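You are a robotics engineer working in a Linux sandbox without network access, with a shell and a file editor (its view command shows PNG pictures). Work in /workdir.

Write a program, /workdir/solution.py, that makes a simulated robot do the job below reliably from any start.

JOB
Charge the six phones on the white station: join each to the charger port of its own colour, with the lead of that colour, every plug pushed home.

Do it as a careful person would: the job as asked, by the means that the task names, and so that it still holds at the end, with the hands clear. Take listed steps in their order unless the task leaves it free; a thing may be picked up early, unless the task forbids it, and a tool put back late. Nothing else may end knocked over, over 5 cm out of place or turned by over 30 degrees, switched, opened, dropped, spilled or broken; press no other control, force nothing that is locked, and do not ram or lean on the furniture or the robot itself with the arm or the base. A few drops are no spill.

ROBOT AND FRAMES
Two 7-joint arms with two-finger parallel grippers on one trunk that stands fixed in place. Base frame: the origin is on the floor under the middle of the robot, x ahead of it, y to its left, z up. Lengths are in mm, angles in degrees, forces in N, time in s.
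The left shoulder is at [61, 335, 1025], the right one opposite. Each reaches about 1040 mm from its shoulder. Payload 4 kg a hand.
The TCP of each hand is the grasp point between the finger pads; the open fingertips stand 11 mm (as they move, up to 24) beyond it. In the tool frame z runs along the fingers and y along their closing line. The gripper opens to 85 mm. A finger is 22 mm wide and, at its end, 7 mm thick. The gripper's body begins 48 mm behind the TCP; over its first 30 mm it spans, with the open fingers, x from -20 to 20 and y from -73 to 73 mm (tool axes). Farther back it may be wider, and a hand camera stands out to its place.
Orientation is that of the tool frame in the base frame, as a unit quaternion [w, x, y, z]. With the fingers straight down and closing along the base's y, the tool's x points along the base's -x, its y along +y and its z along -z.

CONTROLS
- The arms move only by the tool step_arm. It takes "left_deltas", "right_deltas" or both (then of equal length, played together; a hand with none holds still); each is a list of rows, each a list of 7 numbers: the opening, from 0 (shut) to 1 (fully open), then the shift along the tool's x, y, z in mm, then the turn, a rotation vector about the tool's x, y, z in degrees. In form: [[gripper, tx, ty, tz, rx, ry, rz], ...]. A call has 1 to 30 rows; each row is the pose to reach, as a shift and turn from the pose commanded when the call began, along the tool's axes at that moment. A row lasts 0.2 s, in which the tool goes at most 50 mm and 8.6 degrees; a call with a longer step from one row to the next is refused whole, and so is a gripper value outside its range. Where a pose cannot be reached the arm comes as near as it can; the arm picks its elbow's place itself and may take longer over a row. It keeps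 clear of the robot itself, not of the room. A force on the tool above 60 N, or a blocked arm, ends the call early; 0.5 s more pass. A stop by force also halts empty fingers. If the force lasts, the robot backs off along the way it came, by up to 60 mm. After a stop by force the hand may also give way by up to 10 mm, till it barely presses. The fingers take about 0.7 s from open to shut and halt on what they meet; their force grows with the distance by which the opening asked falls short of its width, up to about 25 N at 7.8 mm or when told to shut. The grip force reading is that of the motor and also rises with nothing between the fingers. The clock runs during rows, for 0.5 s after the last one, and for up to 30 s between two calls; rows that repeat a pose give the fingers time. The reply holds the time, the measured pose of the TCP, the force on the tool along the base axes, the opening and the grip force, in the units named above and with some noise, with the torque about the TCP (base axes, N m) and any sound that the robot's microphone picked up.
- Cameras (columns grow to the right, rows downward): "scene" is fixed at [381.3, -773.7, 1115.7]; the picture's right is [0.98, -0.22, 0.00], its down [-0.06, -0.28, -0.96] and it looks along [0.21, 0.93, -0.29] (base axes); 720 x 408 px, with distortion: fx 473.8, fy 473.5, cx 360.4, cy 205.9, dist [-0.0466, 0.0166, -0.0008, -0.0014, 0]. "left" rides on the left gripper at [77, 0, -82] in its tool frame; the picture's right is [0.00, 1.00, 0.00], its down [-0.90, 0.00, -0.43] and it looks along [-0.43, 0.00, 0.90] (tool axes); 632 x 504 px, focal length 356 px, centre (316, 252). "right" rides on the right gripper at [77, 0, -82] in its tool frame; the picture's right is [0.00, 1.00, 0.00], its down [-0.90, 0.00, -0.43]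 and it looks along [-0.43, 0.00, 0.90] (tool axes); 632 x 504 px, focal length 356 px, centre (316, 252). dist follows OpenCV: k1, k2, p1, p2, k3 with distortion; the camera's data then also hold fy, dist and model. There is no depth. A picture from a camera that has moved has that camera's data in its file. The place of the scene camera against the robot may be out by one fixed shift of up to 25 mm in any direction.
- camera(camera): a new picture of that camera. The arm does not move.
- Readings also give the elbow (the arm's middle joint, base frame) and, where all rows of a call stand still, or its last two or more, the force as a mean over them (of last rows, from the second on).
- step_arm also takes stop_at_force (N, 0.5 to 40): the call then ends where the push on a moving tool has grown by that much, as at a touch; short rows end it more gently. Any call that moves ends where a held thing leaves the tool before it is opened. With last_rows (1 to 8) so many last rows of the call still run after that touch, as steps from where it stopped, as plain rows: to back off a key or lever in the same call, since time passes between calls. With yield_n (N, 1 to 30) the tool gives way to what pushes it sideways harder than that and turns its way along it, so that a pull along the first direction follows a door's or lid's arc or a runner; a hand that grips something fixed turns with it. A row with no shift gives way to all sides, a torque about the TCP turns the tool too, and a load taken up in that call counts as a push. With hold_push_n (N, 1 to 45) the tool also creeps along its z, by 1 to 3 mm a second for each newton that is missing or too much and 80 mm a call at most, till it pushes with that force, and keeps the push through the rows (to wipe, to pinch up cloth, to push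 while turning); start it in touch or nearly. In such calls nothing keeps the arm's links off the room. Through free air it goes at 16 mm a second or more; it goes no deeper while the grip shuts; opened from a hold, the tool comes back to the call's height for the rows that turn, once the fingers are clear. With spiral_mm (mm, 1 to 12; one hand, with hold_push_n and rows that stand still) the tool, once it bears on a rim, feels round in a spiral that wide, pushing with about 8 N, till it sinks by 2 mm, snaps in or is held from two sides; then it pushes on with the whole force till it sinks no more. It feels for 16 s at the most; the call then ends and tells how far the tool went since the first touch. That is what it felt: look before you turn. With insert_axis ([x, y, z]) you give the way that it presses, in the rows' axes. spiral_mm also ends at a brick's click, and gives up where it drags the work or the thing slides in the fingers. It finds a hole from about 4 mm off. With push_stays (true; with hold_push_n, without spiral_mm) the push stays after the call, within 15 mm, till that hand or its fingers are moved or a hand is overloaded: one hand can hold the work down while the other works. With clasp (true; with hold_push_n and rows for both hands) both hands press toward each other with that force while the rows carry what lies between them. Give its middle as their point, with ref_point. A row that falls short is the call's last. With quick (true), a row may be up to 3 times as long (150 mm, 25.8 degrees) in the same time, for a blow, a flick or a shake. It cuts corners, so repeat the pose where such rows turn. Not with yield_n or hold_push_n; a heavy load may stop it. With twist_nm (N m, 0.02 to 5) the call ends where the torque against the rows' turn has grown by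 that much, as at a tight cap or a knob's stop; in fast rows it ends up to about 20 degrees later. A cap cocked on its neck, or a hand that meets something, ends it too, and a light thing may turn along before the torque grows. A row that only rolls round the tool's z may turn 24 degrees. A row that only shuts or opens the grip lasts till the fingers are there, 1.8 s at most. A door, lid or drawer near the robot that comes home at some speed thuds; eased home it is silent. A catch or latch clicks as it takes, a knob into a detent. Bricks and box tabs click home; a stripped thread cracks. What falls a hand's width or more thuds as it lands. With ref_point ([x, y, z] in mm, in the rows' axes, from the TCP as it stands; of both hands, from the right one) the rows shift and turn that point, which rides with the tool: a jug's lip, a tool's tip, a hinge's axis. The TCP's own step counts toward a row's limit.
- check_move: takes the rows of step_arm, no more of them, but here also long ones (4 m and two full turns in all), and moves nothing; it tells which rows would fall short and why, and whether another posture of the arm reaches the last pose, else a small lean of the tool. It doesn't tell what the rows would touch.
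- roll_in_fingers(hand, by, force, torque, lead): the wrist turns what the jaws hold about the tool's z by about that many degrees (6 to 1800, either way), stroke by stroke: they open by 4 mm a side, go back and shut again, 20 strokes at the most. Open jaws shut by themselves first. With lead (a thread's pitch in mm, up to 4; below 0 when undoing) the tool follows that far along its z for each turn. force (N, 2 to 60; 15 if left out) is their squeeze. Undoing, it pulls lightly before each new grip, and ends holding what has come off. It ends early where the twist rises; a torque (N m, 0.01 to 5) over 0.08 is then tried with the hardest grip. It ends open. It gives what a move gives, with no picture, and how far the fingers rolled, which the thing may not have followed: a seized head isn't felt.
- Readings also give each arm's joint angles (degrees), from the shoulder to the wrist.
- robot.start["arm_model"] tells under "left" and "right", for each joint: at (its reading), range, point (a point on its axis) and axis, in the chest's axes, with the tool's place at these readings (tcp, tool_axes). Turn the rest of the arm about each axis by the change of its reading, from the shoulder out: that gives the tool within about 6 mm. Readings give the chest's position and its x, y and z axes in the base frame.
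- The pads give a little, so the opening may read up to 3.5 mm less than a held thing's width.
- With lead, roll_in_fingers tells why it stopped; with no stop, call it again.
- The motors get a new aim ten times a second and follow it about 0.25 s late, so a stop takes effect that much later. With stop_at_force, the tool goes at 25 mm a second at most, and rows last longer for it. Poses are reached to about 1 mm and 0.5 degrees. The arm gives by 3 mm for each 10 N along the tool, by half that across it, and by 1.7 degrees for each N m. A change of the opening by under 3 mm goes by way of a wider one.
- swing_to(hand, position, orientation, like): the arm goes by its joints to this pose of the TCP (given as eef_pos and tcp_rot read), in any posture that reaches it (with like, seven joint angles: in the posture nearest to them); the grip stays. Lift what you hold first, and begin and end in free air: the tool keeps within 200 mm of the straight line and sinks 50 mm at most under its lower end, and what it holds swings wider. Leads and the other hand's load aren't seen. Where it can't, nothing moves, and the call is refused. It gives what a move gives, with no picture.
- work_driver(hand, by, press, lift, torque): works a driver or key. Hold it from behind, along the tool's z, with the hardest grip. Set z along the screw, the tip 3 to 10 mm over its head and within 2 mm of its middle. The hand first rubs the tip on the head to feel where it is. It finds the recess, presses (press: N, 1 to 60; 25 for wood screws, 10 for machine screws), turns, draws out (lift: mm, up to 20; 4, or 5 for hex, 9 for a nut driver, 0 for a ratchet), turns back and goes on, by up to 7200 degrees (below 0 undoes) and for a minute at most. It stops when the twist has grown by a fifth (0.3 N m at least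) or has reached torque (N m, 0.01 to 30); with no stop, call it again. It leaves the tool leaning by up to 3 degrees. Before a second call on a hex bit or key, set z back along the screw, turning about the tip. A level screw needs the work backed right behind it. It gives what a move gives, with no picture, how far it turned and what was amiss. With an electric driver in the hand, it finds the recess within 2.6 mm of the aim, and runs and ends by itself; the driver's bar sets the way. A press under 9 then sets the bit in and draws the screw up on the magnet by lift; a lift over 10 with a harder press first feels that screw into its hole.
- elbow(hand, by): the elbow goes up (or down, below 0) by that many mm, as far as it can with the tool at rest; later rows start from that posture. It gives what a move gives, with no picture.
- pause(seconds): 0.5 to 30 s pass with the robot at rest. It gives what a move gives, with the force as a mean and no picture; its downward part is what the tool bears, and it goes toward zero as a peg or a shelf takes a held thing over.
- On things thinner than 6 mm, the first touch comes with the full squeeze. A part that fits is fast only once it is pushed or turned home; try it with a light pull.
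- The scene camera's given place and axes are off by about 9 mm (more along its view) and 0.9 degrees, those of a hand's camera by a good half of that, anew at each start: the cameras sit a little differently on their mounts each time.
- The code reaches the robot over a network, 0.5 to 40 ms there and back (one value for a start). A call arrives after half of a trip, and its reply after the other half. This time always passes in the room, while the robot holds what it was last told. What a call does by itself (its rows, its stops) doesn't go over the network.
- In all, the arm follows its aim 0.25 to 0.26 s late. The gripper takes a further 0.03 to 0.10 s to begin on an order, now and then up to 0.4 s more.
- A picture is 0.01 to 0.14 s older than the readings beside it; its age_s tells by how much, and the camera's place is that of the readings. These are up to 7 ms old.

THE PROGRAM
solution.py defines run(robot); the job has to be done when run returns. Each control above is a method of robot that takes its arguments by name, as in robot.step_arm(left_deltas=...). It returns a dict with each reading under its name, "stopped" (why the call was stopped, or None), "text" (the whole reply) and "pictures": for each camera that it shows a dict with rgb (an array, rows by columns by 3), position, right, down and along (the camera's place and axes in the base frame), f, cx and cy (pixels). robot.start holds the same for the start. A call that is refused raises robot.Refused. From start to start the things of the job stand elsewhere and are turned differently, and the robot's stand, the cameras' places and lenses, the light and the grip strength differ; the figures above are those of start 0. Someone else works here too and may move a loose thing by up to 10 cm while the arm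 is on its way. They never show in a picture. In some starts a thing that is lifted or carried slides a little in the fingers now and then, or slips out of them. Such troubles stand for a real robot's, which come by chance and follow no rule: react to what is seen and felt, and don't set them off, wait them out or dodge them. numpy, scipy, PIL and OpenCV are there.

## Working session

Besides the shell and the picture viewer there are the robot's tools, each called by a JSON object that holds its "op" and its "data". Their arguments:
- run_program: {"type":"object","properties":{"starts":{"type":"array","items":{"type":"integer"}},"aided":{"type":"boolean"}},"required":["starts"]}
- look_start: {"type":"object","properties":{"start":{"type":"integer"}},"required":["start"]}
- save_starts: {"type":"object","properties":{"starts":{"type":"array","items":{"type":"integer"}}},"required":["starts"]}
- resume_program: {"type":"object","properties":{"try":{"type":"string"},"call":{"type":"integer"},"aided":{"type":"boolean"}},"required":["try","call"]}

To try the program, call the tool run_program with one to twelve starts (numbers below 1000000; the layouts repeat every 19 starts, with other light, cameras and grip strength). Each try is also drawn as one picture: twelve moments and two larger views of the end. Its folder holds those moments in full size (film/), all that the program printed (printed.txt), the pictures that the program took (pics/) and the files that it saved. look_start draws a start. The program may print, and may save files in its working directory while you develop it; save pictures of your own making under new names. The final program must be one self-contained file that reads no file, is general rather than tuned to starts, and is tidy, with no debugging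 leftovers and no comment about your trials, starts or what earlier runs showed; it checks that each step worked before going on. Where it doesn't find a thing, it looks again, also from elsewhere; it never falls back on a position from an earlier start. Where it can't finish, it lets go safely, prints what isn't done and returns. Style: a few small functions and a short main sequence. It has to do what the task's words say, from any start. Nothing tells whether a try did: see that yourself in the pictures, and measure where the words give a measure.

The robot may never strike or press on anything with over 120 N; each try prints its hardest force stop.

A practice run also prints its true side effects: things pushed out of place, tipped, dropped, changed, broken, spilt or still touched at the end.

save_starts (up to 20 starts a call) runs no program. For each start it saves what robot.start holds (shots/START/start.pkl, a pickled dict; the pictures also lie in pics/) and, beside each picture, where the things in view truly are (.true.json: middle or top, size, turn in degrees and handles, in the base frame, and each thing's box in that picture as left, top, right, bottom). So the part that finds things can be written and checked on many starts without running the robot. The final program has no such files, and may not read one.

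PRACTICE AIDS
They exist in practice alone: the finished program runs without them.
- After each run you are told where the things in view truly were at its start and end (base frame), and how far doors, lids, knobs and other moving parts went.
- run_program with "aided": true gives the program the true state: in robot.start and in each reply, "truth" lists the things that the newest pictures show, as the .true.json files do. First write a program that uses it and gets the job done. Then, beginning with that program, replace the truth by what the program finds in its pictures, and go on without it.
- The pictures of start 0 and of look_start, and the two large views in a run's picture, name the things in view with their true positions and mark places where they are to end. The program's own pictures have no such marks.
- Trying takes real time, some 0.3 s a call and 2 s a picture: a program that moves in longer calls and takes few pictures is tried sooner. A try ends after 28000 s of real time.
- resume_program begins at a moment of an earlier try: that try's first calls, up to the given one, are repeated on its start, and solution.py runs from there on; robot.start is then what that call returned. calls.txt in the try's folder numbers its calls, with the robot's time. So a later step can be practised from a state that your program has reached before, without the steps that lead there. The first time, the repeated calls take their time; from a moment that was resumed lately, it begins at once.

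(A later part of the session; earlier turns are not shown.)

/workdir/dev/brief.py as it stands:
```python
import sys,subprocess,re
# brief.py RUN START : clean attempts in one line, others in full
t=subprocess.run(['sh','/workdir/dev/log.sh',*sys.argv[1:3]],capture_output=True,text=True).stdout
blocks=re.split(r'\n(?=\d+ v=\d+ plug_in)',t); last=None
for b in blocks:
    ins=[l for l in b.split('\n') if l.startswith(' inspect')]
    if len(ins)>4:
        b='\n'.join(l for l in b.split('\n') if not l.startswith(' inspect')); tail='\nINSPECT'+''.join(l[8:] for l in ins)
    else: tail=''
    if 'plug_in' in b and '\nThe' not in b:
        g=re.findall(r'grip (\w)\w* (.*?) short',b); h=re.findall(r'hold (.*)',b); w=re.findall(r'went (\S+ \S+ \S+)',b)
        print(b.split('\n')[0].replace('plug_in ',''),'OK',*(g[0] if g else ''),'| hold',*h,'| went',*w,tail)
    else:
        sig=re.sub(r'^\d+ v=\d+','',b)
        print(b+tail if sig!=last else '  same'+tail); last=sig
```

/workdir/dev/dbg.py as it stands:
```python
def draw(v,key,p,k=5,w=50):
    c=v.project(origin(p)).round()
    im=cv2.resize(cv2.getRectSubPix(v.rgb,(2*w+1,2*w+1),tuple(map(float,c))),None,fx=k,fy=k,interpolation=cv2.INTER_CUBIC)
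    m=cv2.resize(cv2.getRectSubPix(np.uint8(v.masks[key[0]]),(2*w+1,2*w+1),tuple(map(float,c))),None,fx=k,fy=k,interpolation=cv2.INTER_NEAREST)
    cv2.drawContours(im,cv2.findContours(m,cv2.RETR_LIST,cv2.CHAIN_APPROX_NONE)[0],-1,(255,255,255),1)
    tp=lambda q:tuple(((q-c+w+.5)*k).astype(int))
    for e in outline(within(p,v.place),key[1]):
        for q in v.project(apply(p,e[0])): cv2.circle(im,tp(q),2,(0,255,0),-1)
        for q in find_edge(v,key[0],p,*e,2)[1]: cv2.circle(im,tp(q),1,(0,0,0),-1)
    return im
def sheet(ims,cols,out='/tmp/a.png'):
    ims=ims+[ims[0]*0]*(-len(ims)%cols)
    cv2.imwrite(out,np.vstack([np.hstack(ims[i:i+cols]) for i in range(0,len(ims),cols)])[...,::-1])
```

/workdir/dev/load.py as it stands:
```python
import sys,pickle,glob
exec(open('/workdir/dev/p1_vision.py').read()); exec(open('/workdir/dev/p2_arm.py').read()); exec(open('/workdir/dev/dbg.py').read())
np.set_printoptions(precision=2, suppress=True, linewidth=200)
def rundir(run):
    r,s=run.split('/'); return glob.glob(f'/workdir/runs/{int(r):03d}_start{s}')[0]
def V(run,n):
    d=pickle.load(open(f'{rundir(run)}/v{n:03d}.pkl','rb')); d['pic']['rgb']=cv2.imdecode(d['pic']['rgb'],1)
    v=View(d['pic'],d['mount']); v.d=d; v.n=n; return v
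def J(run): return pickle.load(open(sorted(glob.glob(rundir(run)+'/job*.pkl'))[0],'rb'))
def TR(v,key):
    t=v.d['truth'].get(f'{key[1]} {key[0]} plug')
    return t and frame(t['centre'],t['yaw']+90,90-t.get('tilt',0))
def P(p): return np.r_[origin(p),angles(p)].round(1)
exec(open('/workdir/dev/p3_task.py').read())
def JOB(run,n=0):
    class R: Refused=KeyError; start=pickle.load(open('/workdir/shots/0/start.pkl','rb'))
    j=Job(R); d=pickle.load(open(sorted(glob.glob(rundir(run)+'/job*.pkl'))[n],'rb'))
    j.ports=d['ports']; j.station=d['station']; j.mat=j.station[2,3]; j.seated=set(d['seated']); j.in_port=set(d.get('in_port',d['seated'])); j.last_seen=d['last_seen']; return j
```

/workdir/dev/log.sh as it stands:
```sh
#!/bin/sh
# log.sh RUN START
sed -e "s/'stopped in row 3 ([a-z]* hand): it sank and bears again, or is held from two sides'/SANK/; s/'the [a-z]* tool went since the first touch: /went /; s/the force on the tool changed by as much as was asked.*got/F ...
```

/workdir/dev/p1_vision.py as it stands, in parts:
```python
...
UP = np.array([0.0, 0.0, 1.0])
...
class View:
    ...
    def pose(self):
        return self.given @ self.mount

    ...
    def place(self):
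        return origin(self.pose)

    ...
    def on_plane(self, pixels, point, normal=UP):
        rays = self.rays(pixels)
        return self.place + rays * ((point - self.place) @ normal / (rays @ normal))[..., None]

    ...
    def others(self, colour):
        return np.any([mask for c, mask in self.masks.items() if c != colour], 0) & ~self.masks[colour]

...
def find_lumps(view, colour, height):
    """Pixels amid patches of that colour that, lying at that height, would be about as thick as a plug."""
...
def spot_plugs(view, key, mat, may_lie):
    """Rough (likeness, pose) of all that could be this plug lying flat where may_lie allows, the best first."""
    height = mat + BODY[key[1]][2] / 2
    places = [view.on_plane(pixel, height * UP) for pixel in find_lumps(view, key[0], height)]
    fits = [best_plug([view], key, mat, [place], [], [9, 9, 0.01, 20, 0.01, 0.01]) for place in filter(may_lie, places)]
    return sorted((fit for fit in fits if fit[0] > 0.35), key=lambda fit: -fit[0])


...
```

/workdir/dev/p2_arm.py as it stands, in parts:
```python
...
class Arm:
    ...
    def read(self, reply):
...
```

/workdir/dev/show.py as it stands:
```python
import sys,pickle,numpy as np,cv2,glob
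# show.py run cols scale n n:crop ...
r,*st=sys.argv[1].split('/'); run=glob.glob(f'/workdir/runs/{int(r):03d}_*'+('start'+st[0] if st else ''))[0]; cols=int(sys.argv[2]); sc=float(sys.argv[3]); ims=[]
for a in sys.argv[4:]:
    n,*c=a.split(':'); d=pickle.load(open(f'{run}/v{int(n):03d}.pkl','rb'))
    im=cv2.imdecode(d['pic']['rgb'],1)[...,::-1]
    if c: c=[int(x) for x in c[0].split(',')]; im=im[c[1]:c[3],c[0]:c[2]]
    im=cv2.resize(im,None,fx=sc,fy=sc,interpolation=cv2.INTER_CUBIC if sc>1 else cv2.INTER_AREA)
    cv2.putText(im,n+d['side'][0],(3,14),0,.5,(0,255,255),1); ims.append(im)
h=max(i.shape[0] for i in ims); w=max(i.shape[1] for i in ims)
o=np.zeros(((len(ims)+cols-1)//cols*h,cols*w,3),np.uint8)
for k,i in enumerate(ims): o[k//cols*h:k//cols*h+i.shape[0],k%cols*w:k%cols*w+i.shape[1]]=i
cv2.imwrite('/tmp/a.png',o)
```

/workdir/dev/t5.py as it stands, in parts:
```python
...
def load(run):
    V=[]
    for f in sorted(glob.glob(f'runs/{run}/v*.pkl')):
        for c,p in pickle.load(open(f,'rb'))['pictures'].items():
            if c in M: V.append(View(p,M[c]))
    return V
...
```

```bash
cd /workdir; python3 dev/brief.py 17 129 | sed -n '/DROP pinkL/,$p' | head -120 | cut -c1-120
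```

```text
The DROP pinkL 1 2 -35. 33. 21. 0.1
TheL pink plug: dropped.
333 v=64 plug_in pinkL
 route 2
 m 65 66 67 pinkL 0.87 654.3 -94.6 774.2 2.4 -4.7 15.2 655 -95 773 2 0
 route 2
 grip right 24 0 True 1 2. -7. -15. short -0.1 0.7 1.2 16.1
 hold -0.6 -45 -1.2
TheL pink plug: it has slid in the fingers.
 set down at 639.37 -85.24 767.47 -72.1694351689126 58.83139085464378
359 v=69 plug_in pinkL
 route 2
 m 70 71 72 pinkL 0.92 626.8 -91.2 777.2 -31.3 -0.3 58. 627 -91 777 -31 0
 route 0
 grip right 14.6 -27 False 17 0. 0. -72. short -0.4 -0.6 0.6 4.9
 # 375 712.4 right hand out of reach approached as far as the arm can: row 9 row 9: joint 6 at its end 1 is at the shoul
TheL pink plug: the hand was stopped on its way.
 set down at 624.37 -85.2 767.47 -75.63889099406673 54.670801884858776
382 v=73 plug_in pinkL
 route 2
 m 74 75 76 pinkL 0.9 623.8 -86.7 777.8 -71.7 0.6 69.4 625 -87 777 -73 0
 route 0
 grip right 14.6 -27 False 11 -0. 0. -83. short 0.1 -0. 0.1 5.1
 # 398 754.4 right hand out of reach approached as far as the arm can: row 8 row 8: joint 4 6 at its end 1 is at the sho
TheL pink plug: the hand was stopped on its way.
 set down at 624.37 -85.2 767.47 -75.63889099406673 54.634956842509894
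 # 403 761.2 "row 17 right: FORCE"
405 v=77 plug_in pinkL
 route 2
 m 78 79 80 pinkL 0.91 627.3 -83.9 777.7 -71.9 1.1 65.4 628 -84 777 -75 1
 route 0
 grip right 14.6 -27 False 13 0. 0. -79. short 0.6 -0. -0. 5.3
 # 421 794.9 right hand out of reach approached as far as the arm can: row 8 row 8: joint 6 at its end 1 is at the shoul
TheL pink plug: the hand was stopped on its way.
 set down at 629.39 -75.22 767.47 -74.60341754864953 54.614834092347564
428 v=81 plug_in pinkL
 route 2
 m 82 83 84 pinkL 0.91 630. -74.3 778.4 -71.3 3.2 73.2 631 -74 777 -81 3
 route 0
 grip right 14.6 -27 False 16 0. -0. -87. short -0.2 -1.2 0.4 5.2
 # 444 836 right hand out of reach approached as far as the arm can: row 7 row 7: joint 4 6 at its end 1 is at the shoul
TheL pink plug: the hand was stopped on its way.
 set down at 629.39 -75.22 767.47 -74.61451460842355 54.71225884812257
451 v=85 plug_in pinkL
 route 2
 m 86 87 88 pinkL 0.9 631.8 -76.1 778.4 -71.1 2.6 71.4 632 -76 777 -79 3
 route 0
 grip right 14.6 -27 False 14 -0. -0. -85. short 0.1 -0.4 0.6 5.2
 # 467 878.2 right hand out of reach approached as far as the arm can: row 8 row 8: joint 4 6 at its end 1 is at the sho
TheL pink plug: the hand was stopped on its way.
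 set down at 629.39 -75.22 767.47 -74.61451460842355 54.84727790266885
474 v=89 plug_in pinkL
 m 90 91 pinkS 0.73 630.6 -80.2 782.9 -68.6 4.7 11.9 567 150 774 135 13
 route 2
 m 90 91 92 pinkL 0.9 631.4 -77.2 778.2 -71.3 1.9 68.3 632 -77 777 -78 2
 route 0
 grip right 14.6 -27 False 11 0. -0. -82. short -0.2 0.8 -1.2 5.4
TheL pink plug: it cant be plugged in from how it lay.
 set down at 634.39 -75.23 767.47 -73.3427351830018 58.513144613797365
 # 494 924.4 "row 17 right: FORCE"
496 v=93 blueL OK l 24 0 True -1 0. -25. -0. | hold 0.3 -2 1.0 | went 9 0.9 1.1 
536 v=97 pinkS OK l 20.5 0 True 0 -0. -35. 0. | hold 5.1 -1 -1.5 | went 15.4 1.7 0.1 
567 v=101 plug_in blueS
 m 102 103 blueS 0.65 686.6 103.2 768.5 72.4 -1.7 -1.9 684 103 771 -108 0
 route 0
 m 102 103 104 blueS 0.76 684.9 104.1 771.2 71.7 -0.9 -0.6 684 103 771 -108 0
 route 0
 # 581 force left 1 0 5.8 673.9 68.6 796.9
 grip left 14.6 -27 False 21 -0. -15. 1. short -0.3 -0.7 3.1 0.0
TheS blue plug: the fingers missed it.
583 v=104 plug_in blueS
 m 106 107 blueS 0.78 687.3 102.1 771.8 68.1 -5.7 -11. 686 101 771 -115 0
 route 0
 m 106 107 108 blueS 0.84 687.8 101.9 771.3 65.5 -2.3 -2.6 686 101 771 -115 0
 route 0
 # 599 1119.4 heard: pop
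 # 599 force left -0.4 0.2 4.5 673.6 70.7 793.6
 # 600 force left -0.2 -1.2 4.6 673.7 71.1 793.4
 grip left 14.6 -27 False 37 -0. -7. 3. short -0.6 0.1 0.2 3.1
 # 602 1129.6 left hand out of reach approached as far as the arm can: row 9 row 9: joint 4 at its end 1 is at the shoul
TheS blue plug: the hand was stopped on its way.
 set down at 564.53 -10.08 767.47 90 50.73591474009382
609 v=109 plug_in blueS
 route 2
 m 110 111 112 blueS 0.86 550. -16.2 778.9 112.5 24.6 -56. 551 -17 779 -40 24
 route 0
 grip right 20.5 0 False 37 0. 0. 70. short 1.2 -0.3 1.5 7.2
TheS blue plug: it cant be plugged in from how it lay.
 set down at 564.45 -50.08 767.47 90 51.54963484157494
632 v=113 plug_in blueS
 route 2
 m 114 115 116 blueS 0.85 560. -42.5 776. 108.1 9.4 86.5 561 -43 776 17 7
 route 0
 grip right 14.6 -27 False 27 -0. 0. -87. short 1.1 -0.9 0.4 4.4
 # 648 1216.8 right hand out of reach approached as far as the arm can: row 29 row 29: joint 6 at its end 1 is at the sh
TheS blue plug: the hand was stopped on its way.
 set down at 559.54 -5.07 767.47 90 47.895528652402795
 # 652 1222.8 row 21 right: the held thing left the tool
654 v=117 plug_in blueS
 m 118 119 blueS 0.67 567.2 7. 785.4 19.6 14.5 -8.8 566 7 786 22 15
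 route 2
 m 118 119 120 blueS 0.69 567. 7. 785.4 20.3 14.3 -7.4 566 7 786 22 15
 route 2
 grip right 20.5 -5 True 12 0. -25. -0. short -0.4 0.8 0.5 0.0
TheS blue plug: the fingers missed it.
670 v=120 plug_in blueS
 m 121 122 blueS 0.71 564.5 0.7 781.8 28. -1.1 -20.1 563 1 782 28 3
 route 2
 m 121 122 123 blueS 0.69 564.2 1. 782.2 27.7 -0.5 -10.5 563 1 782 28 3
 route 2
 grip right 20.5 0 True 22 0. -35. -0. short 0.3 1.1 0.8 0.3
TheS blue plug: the fingers missed it.
686 v=123 blueS OK r 20.5 -5 True 21 -1. -7. 7. | hold 0.2 6 1.0 | went 6.8 0.5 2.1 
709 v=127 plug_in pinkL
 route 2
 m 128 129 130 pinkL 0.82 581. 24.9 775. 105.6 8. -3. 582 25 774 106 8
 route 2
 grip right 24 0 True -5 -0. -7. 3. short -0.4 1.1 0.7 16.2
 hold 0.7 -35 -0.9
TheL pink plug: it has slid in the fingers.
```

```bash
cd /workdir; grep -E "^(371|372|373|374|375) " runs/017_start129/all.log | cut -c1-330; grep -h "out of reach" runs/017_start1{35,37,38,41,45}/all.log | grep step_arm | sed 's/approached as far as the arm can//; s/(1 is at.*//' | cut -c1-220; python3 - <<'E'
import pickle
s=pickle.load(open('/workdir/shots/0/start.pkl','rb'))
print(s['arm_model']['right']['range'])
E
grep -c "left the tool" runs/017_start*/all.log | tr '\n' ' ' | sed 's/runs.017_start//g; s/.all.log//g'; python3 dev/show.py 17/129 3 2.5 68:216,230,416,400 131:216,230,416,400 101:216,230,416,400
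```

```text
371 705.0 step_arm r [609.1, -70.6, 810.7] 15.2 [0.7, 0.3, -0.4] [17.8, 67.4, -36.2, 45.6, -141.6, -88.4, -75.4] []
372 706.7 step_arm r [605.4, -73.6, 795.4] 15.2 [0.1, 0.0, 0.8] [16.9, 67.5, -36.2, 48.8, -141.5, -85.4, -77.0] []
373 708.2 step_arm r [605.4, -73.5, 795.4] 4.9 [-0.6, -0.4, -0.3] [16.9, 67.5, -36.2, 48.8, -141.5, -85.4, -77.0] []
374 709.7 step_arm r [607.4, -68.8, 814.3] 4.9 [0.5, -0.8, -0.9] [17.6, 66.8, -36.4, 46.3, -141.9, -88.1, -76.2] []
375 712.4 step_arm r [605.3, -64.8, 890.8] 4.9 [-0.1, 0.0, -0.6] [31.0, 74.6, -16.0, 10.3, -151.2, -117.5, -58.4] ['right hand out of reach, approached as far as the arm can: row 9 (row 9: joint 6 at its end (1 is at the shoulder); short by 2.0 mm and 6.0 degrees)']
329 470.9 step_arm r [559.0, -53.6, 888.2] 4.6 [0.6, 0.1, 0.1] [25.1, 71.8, -12.0, 18.0, -174.4, -117.9, -99.6] ['right hand out of reach, : row 13 (row 13: joint 5, 6 at its end 
352 508.4 step_arm r [561.1, -55.9, 887.1] 4.8 [0.0, -0.3, -0.1] [25.5, 72.3, -10.7, 16.9, -174.4, -118.5, -97.0] ['right hand out of reach, : row 12 (row 12: joint 5, 6 at its end 
375 549.2 step_arm r [558.9, -54.9, 888.8] 5.1 [0.6, 0.5, 0.7] [24.8, 71.6, -18.5, 19.0, -167.2, -117.4, -99.3] ['right hand out of reach, : row 13 (row 13: joint 6 at its end 
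643 992.1 step_arm l [638.7, -48.5, 847.1] 12.3 [-6.6, 1.4, -1.0] [71.7, 73.9, 85.7, 75.8, -77.8, 66.0, -176.2] ['left hand out of reach, : row 3 (row 3: joint 7 at its end 
644 992.8 step_arm l [638.7, -48.5, 847.1] 12.3 [-6.0, 2.1, -1.0] [71.7, 73.9, 85.8, 75.8, -77.8, 66.0, -176.4] ['left hand out of reach, : row 1 (row 1: joint 7 at its end 
648 998.6 step_arm l [623.5, -47.1, 905.0] 18.9 [-0.3, -0.7, -0.1] [73.6, 78.1, 103.6, 76.7, -86.3, 81.0, -175.3] ['left hand out of reach, : row 2 (row 2: joint 7 at its end 
649 999.4 step_arm l [623.5, -47.0, 917.1] 18.9 [-0.4, -0.5, -0.4] [73.1, 77.8, 105.4, 75.8, -86.5, 83.0, -175.7] ['left hand out of reach, : row 1 (row 1: joint 7 at its end 
784 1232.0 step_arm l [639.1, 150.2, 890.2] 4.7 [0.4, 0.8, -1.6] [20.9, 74.3, -15.7, 10.4, -154.6, -117.2, -70.1] ['left hand out of reach, : row 12 (row 12: joint 6 at its end 
392 771.8 step_arm l [575.7, 35.2, 888.6] 5.2 [0.1, 0.2, -0.7] [21.3, 74.5, -21.5, 12.4, -174.6, -117.4, -125.5] ['left hand out of reach, : row 16 (row 16: joint 5, 6 at its end 
419 759.9 step_arm l [557.8, -64.1, 877.8] 4.7 [-0.2, 0.7, 0.0] [63.5, 100.6, -11.2, 1.3, -86.7, -117.6, -13.2] ['left hand out of reach, : row 26 (row 26: joint 4, 6 at its end 
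457 841.3 step_arm l [662.1, -75.4, 845.5] 12.4 [-1.1, -0.2, -0.5] [33.9, 78.7, -39.7, 5.2, -138.0, -96.8, -36.8] ['left hand out of reach, : row 3 (row 3: joint 4 at its end 
[[-175.0, 175.0], [-126.0, 126.0], [-175.0, 175.0], [2.0, 145.0], [-175.0, 175.0], [-117.0, 117.0], [-175.0, 175.0]]
129:1 133:0 134:0 135:0 136:0 137:0 138:0 139:0 141:0 142:0 143:0 145:0 
```

View /tmp/a.png

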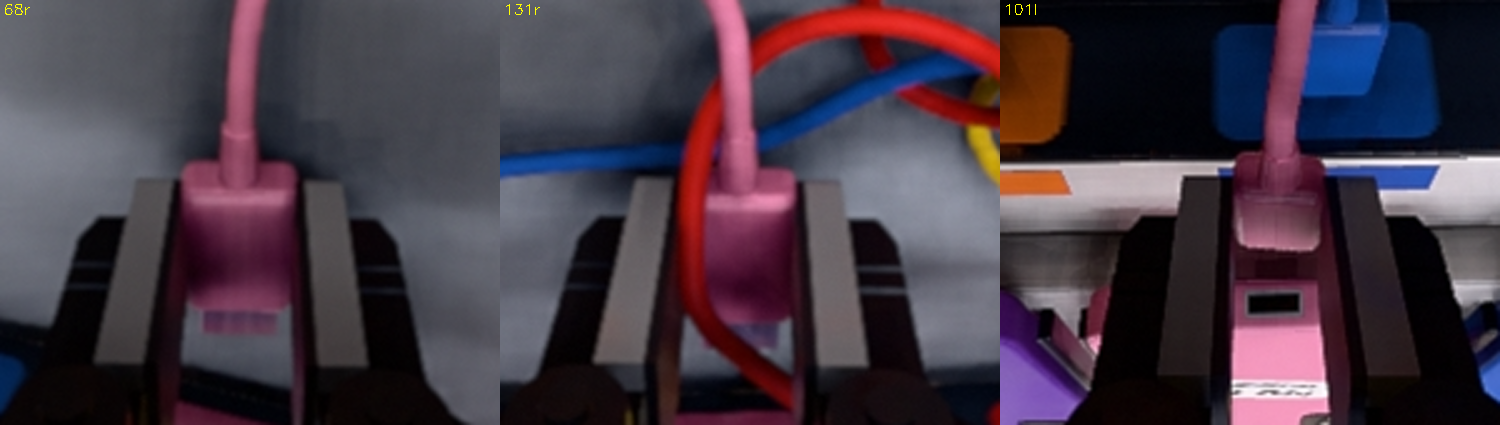

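```bash
cd /workdir; python3 dev/brief.py 17 139 | sed -n '/DROP orangeS/,$p' | grep -v "^ route\|nowhere" | head -40 | cut -c1-120; echo; python3 dev/brief.py 17 141 | sed -n '/DROP redS/,/DROP redL/p' | grep -v "^ route\|nowhere" | head -24 | cut -c1-120;  echo; python3 dev/brief.py 17 138 | sed -n '/plug_in orangeL/,/orangeL OK/p' | grep -v "^ route\|^The" | head -30 | cut -c1-120
```

```text
The DROP orangeS 1 2 -7. -221. 56. 0.0
TheS orange plug: dropped.
304 v=60 plug_in orangeS
 m 61 62 63 orangeS 0.87 573.4 -350.1 778.6 -20.5 11.8 -74.5 
 grip right 11.6 -27 False 11 0. -0. 89. short -0.1 0.2 -1. 4.2
 hand over 88 True 12.9
TheS orange plug: the other hand couldnt take it to its port.
 set down at 449.57 -112.35 767.61 90 44.11417352065939
335 v=64 plug_in orangeS
 m 66 67 orangeS 0 None 
 m 66 68 orangeS 0 None 
 m 66 69 orangeS 0.36 437.4 -266.2 779.7 -165.6 -12.9 -56.4 
 m 71 72 orangeS 0 None 
370 v=74 plug_in orangeS
 m 75 76 orangeS 0 None 
 m 77 78 orangeS 0.48 445.6 -263.9 779.8 -151. 24.3 -52.1 
 m 82 83 orangeS 0 None 
401 v=83 plug_in orangeS
 m 85 86 orangeS 0 None 
 m 85 87 orangeS 0 None 
 m 85 88 orangeS 0 None 
 m 89 90 orangeS 0 None 
 m 89 91 orangeS 0 None 
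 m 92 93 orangeS 0 None 
 m 92 94 orangeS 0 None 
 m 95 96 orangeS 0 None 
 m 95 97 orangeS 0 None 
 m 98 99 orangeS 0 None 
453 v=99 plug_in orangeS
 m 100 101 orangeS 0.47 447.6 -259. 787.9 38.1 -29.6 51.3 
 m 102 103 orangeS 0 None 
 m 102 104 orangeS 0 None 
 m 102 105 orangeS 0.34 445.9 -269.2 772.8 -73.1 -8. -86. 
 m 107 108 orangeS 0 None 
 m 107 109 orangeS 0.38 422.2 -246.1 803.2 91.1 -27.2 83.1 
 m 111 112 orangeS 0 None 
 m 111 113 orangeS 0 None 
499 v=113 plug_in orangeS
 m 114 115 orangeS 0 None 
 m 116 117 orangeS 0.4 442.5 -262.9 786. -163.9 3.4 -66.8 

The DROP redS 1 0 3. 222. 56. 0.1
TheS red plug: dropped.
84 v=22 plug_in redS
 m 23 24 redS 0.73 501.8 174.9 778.8 -86.7 -2. -4. 587 282 803 11 -20
 m 23 24 redL 0.91 505.9 172.1 771. -85.9 -0.3 0.3 505 172 772 -86 0
 m 23 25 redS 0.43 497.4 272.2 768.5 96.6 2.7 61.8 587 282 803 11 -20
 m 26 27 redS 0.74 501.6 174.8 779.2 -86.3 -0.9 -1.5 587 282 803 11 -20
 m 26 27 redL 0.93 505.3 172.6 772.1 -86. -0.5 -0.1 505 172 772 -86 0
 m 26 28 redS 0.41 491.2 277.4 775.4 100.8 -2.2 44.3 587 282 803 11 -20
 m 29 30 redS 0.5 493.9 269.5 775.7 100.4 -4.8 57.4 587 282 803 11 -20
 m 31 32 redS 0.78 502.5 172.1 775.6 -84.5 3. 4.5 587 282 803 11 -20
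 m 31 32 redL 0.89 505. 172.7 772.6 -85.5 0.9 1.5 505 172 772 -86 0
 m 31 33 redS 0.4 496. 276.3 770.5 92.1 11.7 50.2 587 282 803 11 -20
 m 34 35 redS 0.66 504.8 171.1 773.7 -92.4 -10.2 5.3 587 282 803 11 -20
129 v=36 plug_in redS
 m 37 38 redS 0.74 501.3 175. 779.2 -86.5 -0.6 -3.3 587 282 803 11 -20
 m 37 38 redL 0.93 505.1 172.9 772. -86.3 -0.4 -1.3 505 172 772 -86 0
 m 37 39 redS 0.38 489.9 278. 776.2 100. -0.1 40.5 587 282 803 11 -20
 m 40 41 redS 0.72 501.6 176.3 779. -87.8 -3.3 -7.2 587 282 803 11 -20
 m 40 41 redL 0.93 505.4 172.3 771.1 -86. -0.2 -0.3 505 172 772 -86 0
 m 40 42 redS 0.48 492.5 275.5 774.1 102.4 -3.5 54.3 587 282 803 11 -20
 m 43 44 redS 0.78 502.1 173.6 777.7 -85.7 0.4 -1.4 587 282 803 11 -20
 m 43 44 redL 0.91 504.7 173. 773. -85. 1.8 -0. 505 172 772 -86 0
 m 43 45 redS 0.38 492.4 279.3 772.8 97. 6.2 62.9 587 282 803 11 -20

311 v=59 plug_in orangeL
 m 60 61 orangeL 0.55 559.3 108.5 776. -97.2 8. -0.3 
 m 60 61 62 orangeL 0.53 559.6 105.9 775. -90.1 -3.2 49.6 
 # 325 627.3 "row 6 left: FORCE"
 grip left 14.6 -27 False 37 0. 0. -50. short 0.4 -0.3 6.1 0
327 v=62 plug_in orangeL
 m 63 64 orangeL 0.57 559.1 106.8 778.1 -97.9 -2.1 13.2 
 m 63 64 65 orangeL 0.57 559.7 108.8 777.7 -98.2 -0.8 4.5 
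 # 340 force left -0.5 1.3 3.9 561.7 119.3 800.7
 # 341 force left -0.9 0.8 4.4 560.7 118.6 801.2
 grip left 24 0 True 17 2. -25. -5. short 0.6 -0.4 2.5 0.1
343 v=65 plug_in orangeL
 m 66 67 orangeL 0.58 558.3 108.2 779.1 -106.3 -8.5 13.7 
 m 66 67 68 orangeL 0.6 559.4 114.1 777.2 63.4 8.2 -3.1 
 # 357 force left -0.6 -0.7 4.8 555.4 104.2 801.8
 # 358 force left -0.4 -1.1 4 555.2 103.7 801.9
 grip left 24 -5 True 22 -1. -25. 3. short 0.2 -0.9 1.8 0.0
360 v=68 plug_in orangeL
 m 69 70 orangeL 0.56 560.6 107.1 775. -90.3 -0.9 11.1 
 m 69 70 71 orangeL 0.57 561. 106.8 773.8 -90.6 -0.4 25.4 
 # 373 729.8 "row 6 left: FORCE"
 grip left 24 -5 True 31 8. -34. -14. short 0.8 1.5 1.8 0.0
376 v=71 plug_in orangeL
 m 72 73 orangeL 0.78 558.3 100.7 772. 138.5 -2.2 -3.6 
 m 72 73 74 orangeL 0.77 557.6 99.9 772.8 137.7 -0.9 -3.1 
 # 390 force left -1.6 -2.4 3.3 577.2 80.4 792.5
 grip left 14.6 -27 False 22 -0. 0. 3. short -0.3 1.3 0.4 5.2
 # 392 771.8 left hand out of reach approached as far as the arm can: row 16 row 16: joint 5 6 at its end 1 is at the sh
 set down at 559.64 -59.7 767.55 -90 48.97113175117266
 # 398 782.5 "row 17 left: FORCE"
```

```bash
cd /workdir; python3 dev/show.py 17/139 2 0.8 65 66; cp /tmp/a.png /tmp/b1.png; python3 dev/show.py 17/141 1 0.8 23; cp /tmp/a.png /tmp/b2.png; python3 dev/show.py 17/138 1 2 61:190,150,443,352; cp /tmp/a.png /tmp/b3.png; python3 -c "
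import cv2,numpy as np
a,b,c=[cv2.imread(f'/tmp/b{i}.png') for i in (1,2,3)]
c=cv2.resize(c,b.shape[1::-1]); cv2.imwrite('/tmp/a.png',np.vstack([a,np.hstack([b,c])]))"
```

```text
(no output)
```

View /tmp/a.png

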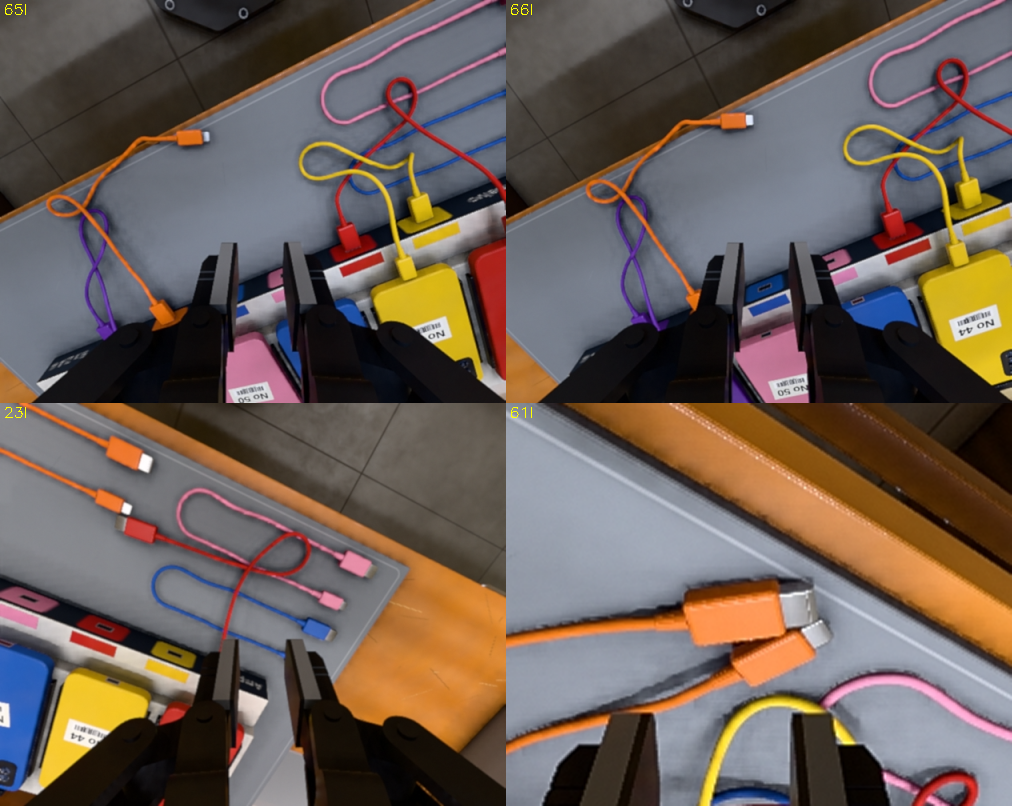

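```bash
cd /workdir; cat > /tmp/t.py <<'E'
exec(open('/workdir/dev/load.py').read())
j=JOB('17/139'); key=('orange','small')
for n in (65,66,70,71,75):
    v=V('17/139',n)
    print(n,[(p.round(),v.on_plane(p,771*UP).round()) for p in find_lumps(v,'orange',771)],[(round(s,2),P(p)) for s,p in spot_plugs(v,key,j.mat,j.may_lie)])
v=V('17/139',66); print(cv2.cvtColor(np.float32(v.rgb[148:154,280:290:3])/255,cv2.COLOR_RGB2HSV).reshape(6,-1))
E
python3 /tmp/t.py | cut -c1-700; grep -E "^(33[6-9]|34[0-6]) " runs/017_start139/all.log | cut -c1-200;  python3 dev/show.py 17/139 3 0.8 67 68 69
```

```text
65 [(array([102., 261.]), array([ 448., -271.,  771.])), (array([206., 393.]), array([ 593., -268.,  771.]))] []
66 [(array([534.,   1.]), array([421.,  36., 771.])), (array([106., 224.]), array([ 423., -286.,  771.])), (array([144., 241.]), array([ 446., -268.,  771.])), (array([234., 372.]), array([ 580., -267.,  771.]))] [(np.float64(0.67), array([ 580.4, -266.9,  771.1,  140.4,   -0. ,   -0. ])), (np.float64(0.5), array([ 424.8, -285.8,  771.1,   90. ,   -0. ,   -0. ])), (np.float64(0.39), array([ 442.7, -273.7,  771.1, -163.4,   -0. ,    0. ])), (np.float64(0.35), array([418.3,  28.3, 771.1,  90.1,   0. ,   0. ]))]
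70 [(array([278., 372.]), array([601., -47., 771.])), (array([261., 414.]), array([636., -82., 771.])), (array([ 58., 448.]), array([ 591., -280.,  771.])), (array([252., 494.]), array([ 726., -140.,  771.]))] []
71 [(array([553.,   1.]), array([ 421., -123.,  771.])), (array([336., 113.]), array([ 423., -274.,  771.])), (array([455., 328.]), array([ 625., -249.,  771.])), (array([344., 358.]), array([ 614., -349.,  771.])), (array([346., 374.]), array([ 631., -354.,  771.]))] [(np.float64(0.56), array([ 424.9, -271.7,  771.1,  -89.9,   -0. ,    0. ]))]
75 [(array([107., 173.]), array([ 447., -268.,  771.])), (array([139., 375.]), array([ 627., -274.,  771.])), (array([628., 440.]), array([704., 195., 771.])), (array([624., 492.]), array([776., 213., 771.])), (array([434., 502.]), array([792.,  13., 771.]))] [(np.float64(0.39), array([ 445.6, -270.4,  771.1,   79. ,    0. ,   -0. ]))]
[[23.67  0.81  0.87 23.46  0.81  0.87 23.39  0.8   0.87 23.26  0.8   0.87]
 [23.54  0.82  0.87 23.46  0.81  0.87 23.8   0.81  0.87 23.05  0.8   0.87]
 [23.87  0.82  0.86 23.87  0.82  0.87 23.54  0.81  0.87 22.92  0.79  0.88]
 [24.07  0.82  0.87 23.74  0.82  0.87 23.2   0.81  0.87 22.79  0.8   0.88]
 [24.26  0.82  0.87 23.74  0.82  0.87 23.54  0.82  0.87 23.13  0.81  0.87]
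 [23.61  0.82  0.87 23.87  0.82  0.87 23.87  0.81  0.87 23.33  0.81  0.87]]
336 584.3 check_move l None None None None []
337 589.4 step_arm l [489.5, -104.0, 941.9] 19.4 [0.3, 0.5, -0.2] [30.0, 56.7, -46.1, 46.5, -145.5, -91.6, -36.4] []
338 589.4 camera l None None None None []
339 589.4 check_move l None None None None []
340 591.8 step_arm l [489.2, -140.7, 941.1] 19.4 [-0.2, 0.4, -0.3] [36.1, 61.1, -45.0, 34.8, -144.5, -96.9, -35.1] []
341 591.8 camera l None None None None []
342 599.7 step_arm l [483.0, 519.3, 1017.4] 19.4 [0.2, 0.7, -0.6] [-54.1, 30.4, -49.2, 82.1, -157.0, -78.1, 4.4] []
343 599.7 check_move r None None None None []
344 602.8 step_arm r [554.6, -283.9, 862.7] 22.0 [0.3, -0.8, 0.3] [-40.0, 50.8, -68.1, 104.8, -122.2, -49.2, -15.7] []
345 602.8 camera r None None None None []
346 602.8 check_move r None None None None []
```

View /tmp/a.png

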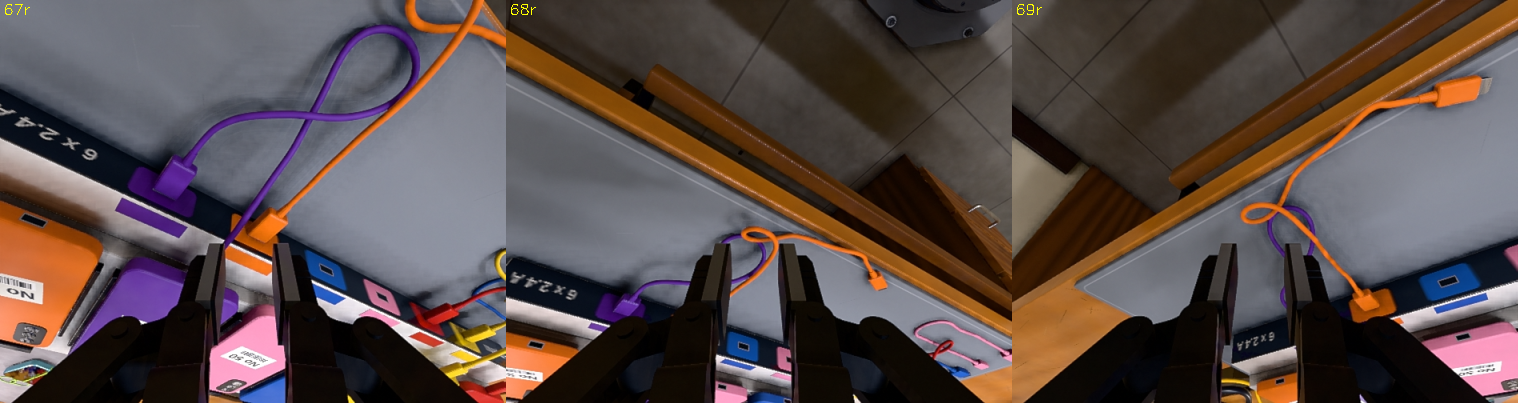

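```bash
cd /workdir; cat > /tmp/t.py <<'E'
exec(open('/workdir/dev/load.py').read())
view=V('17/139',66); colour='orange'; height=771
mask, bridged = [cv2.morphologyEx(np.uint8(view.masks[colour]), cv2.MORPH_CLOSE, np.ones((size, size), np.uint8)) for size in (3, 13)]
m0=mask.copy()
mask |= bridged & ndimage.binary_dilation(view.others(colour))
rays = view.rays(np.indices(mask.shape)[::-1].transpose(1, 2, 0))
depth = (view.place[2] - height) / np.maximum(-rays[..., 2], 0.05) * (rays @ view.pose[:3, 2])
radius = cv2.distanceTransform(mask, cv2.DIST_L2, 5) * depth / view.f
labels, _ = ndimage.label((radius > 3.1) & (rays[..., 2] < -0.35))
l=labels[151,286]; print(l,radius[151,286],depth[151,286],np.sum((depth[labels==l]/view.f)**2))
o=np.dstack([m0*255,mask*120,(labels==l)*255]).astype(np.uint8)
cv2.imwrite('/tmp/a.png',cv2.resize(np.hstack([o[90:270,90:330],view.rgb[90:270,90:330,::-1]]),None,fx=2.5,fy=2.5,interpolation=0))
E
python3 /tmp/t.py
```

```text
37 6.942364002901617 247.28700578335562 944.9648149115068
```

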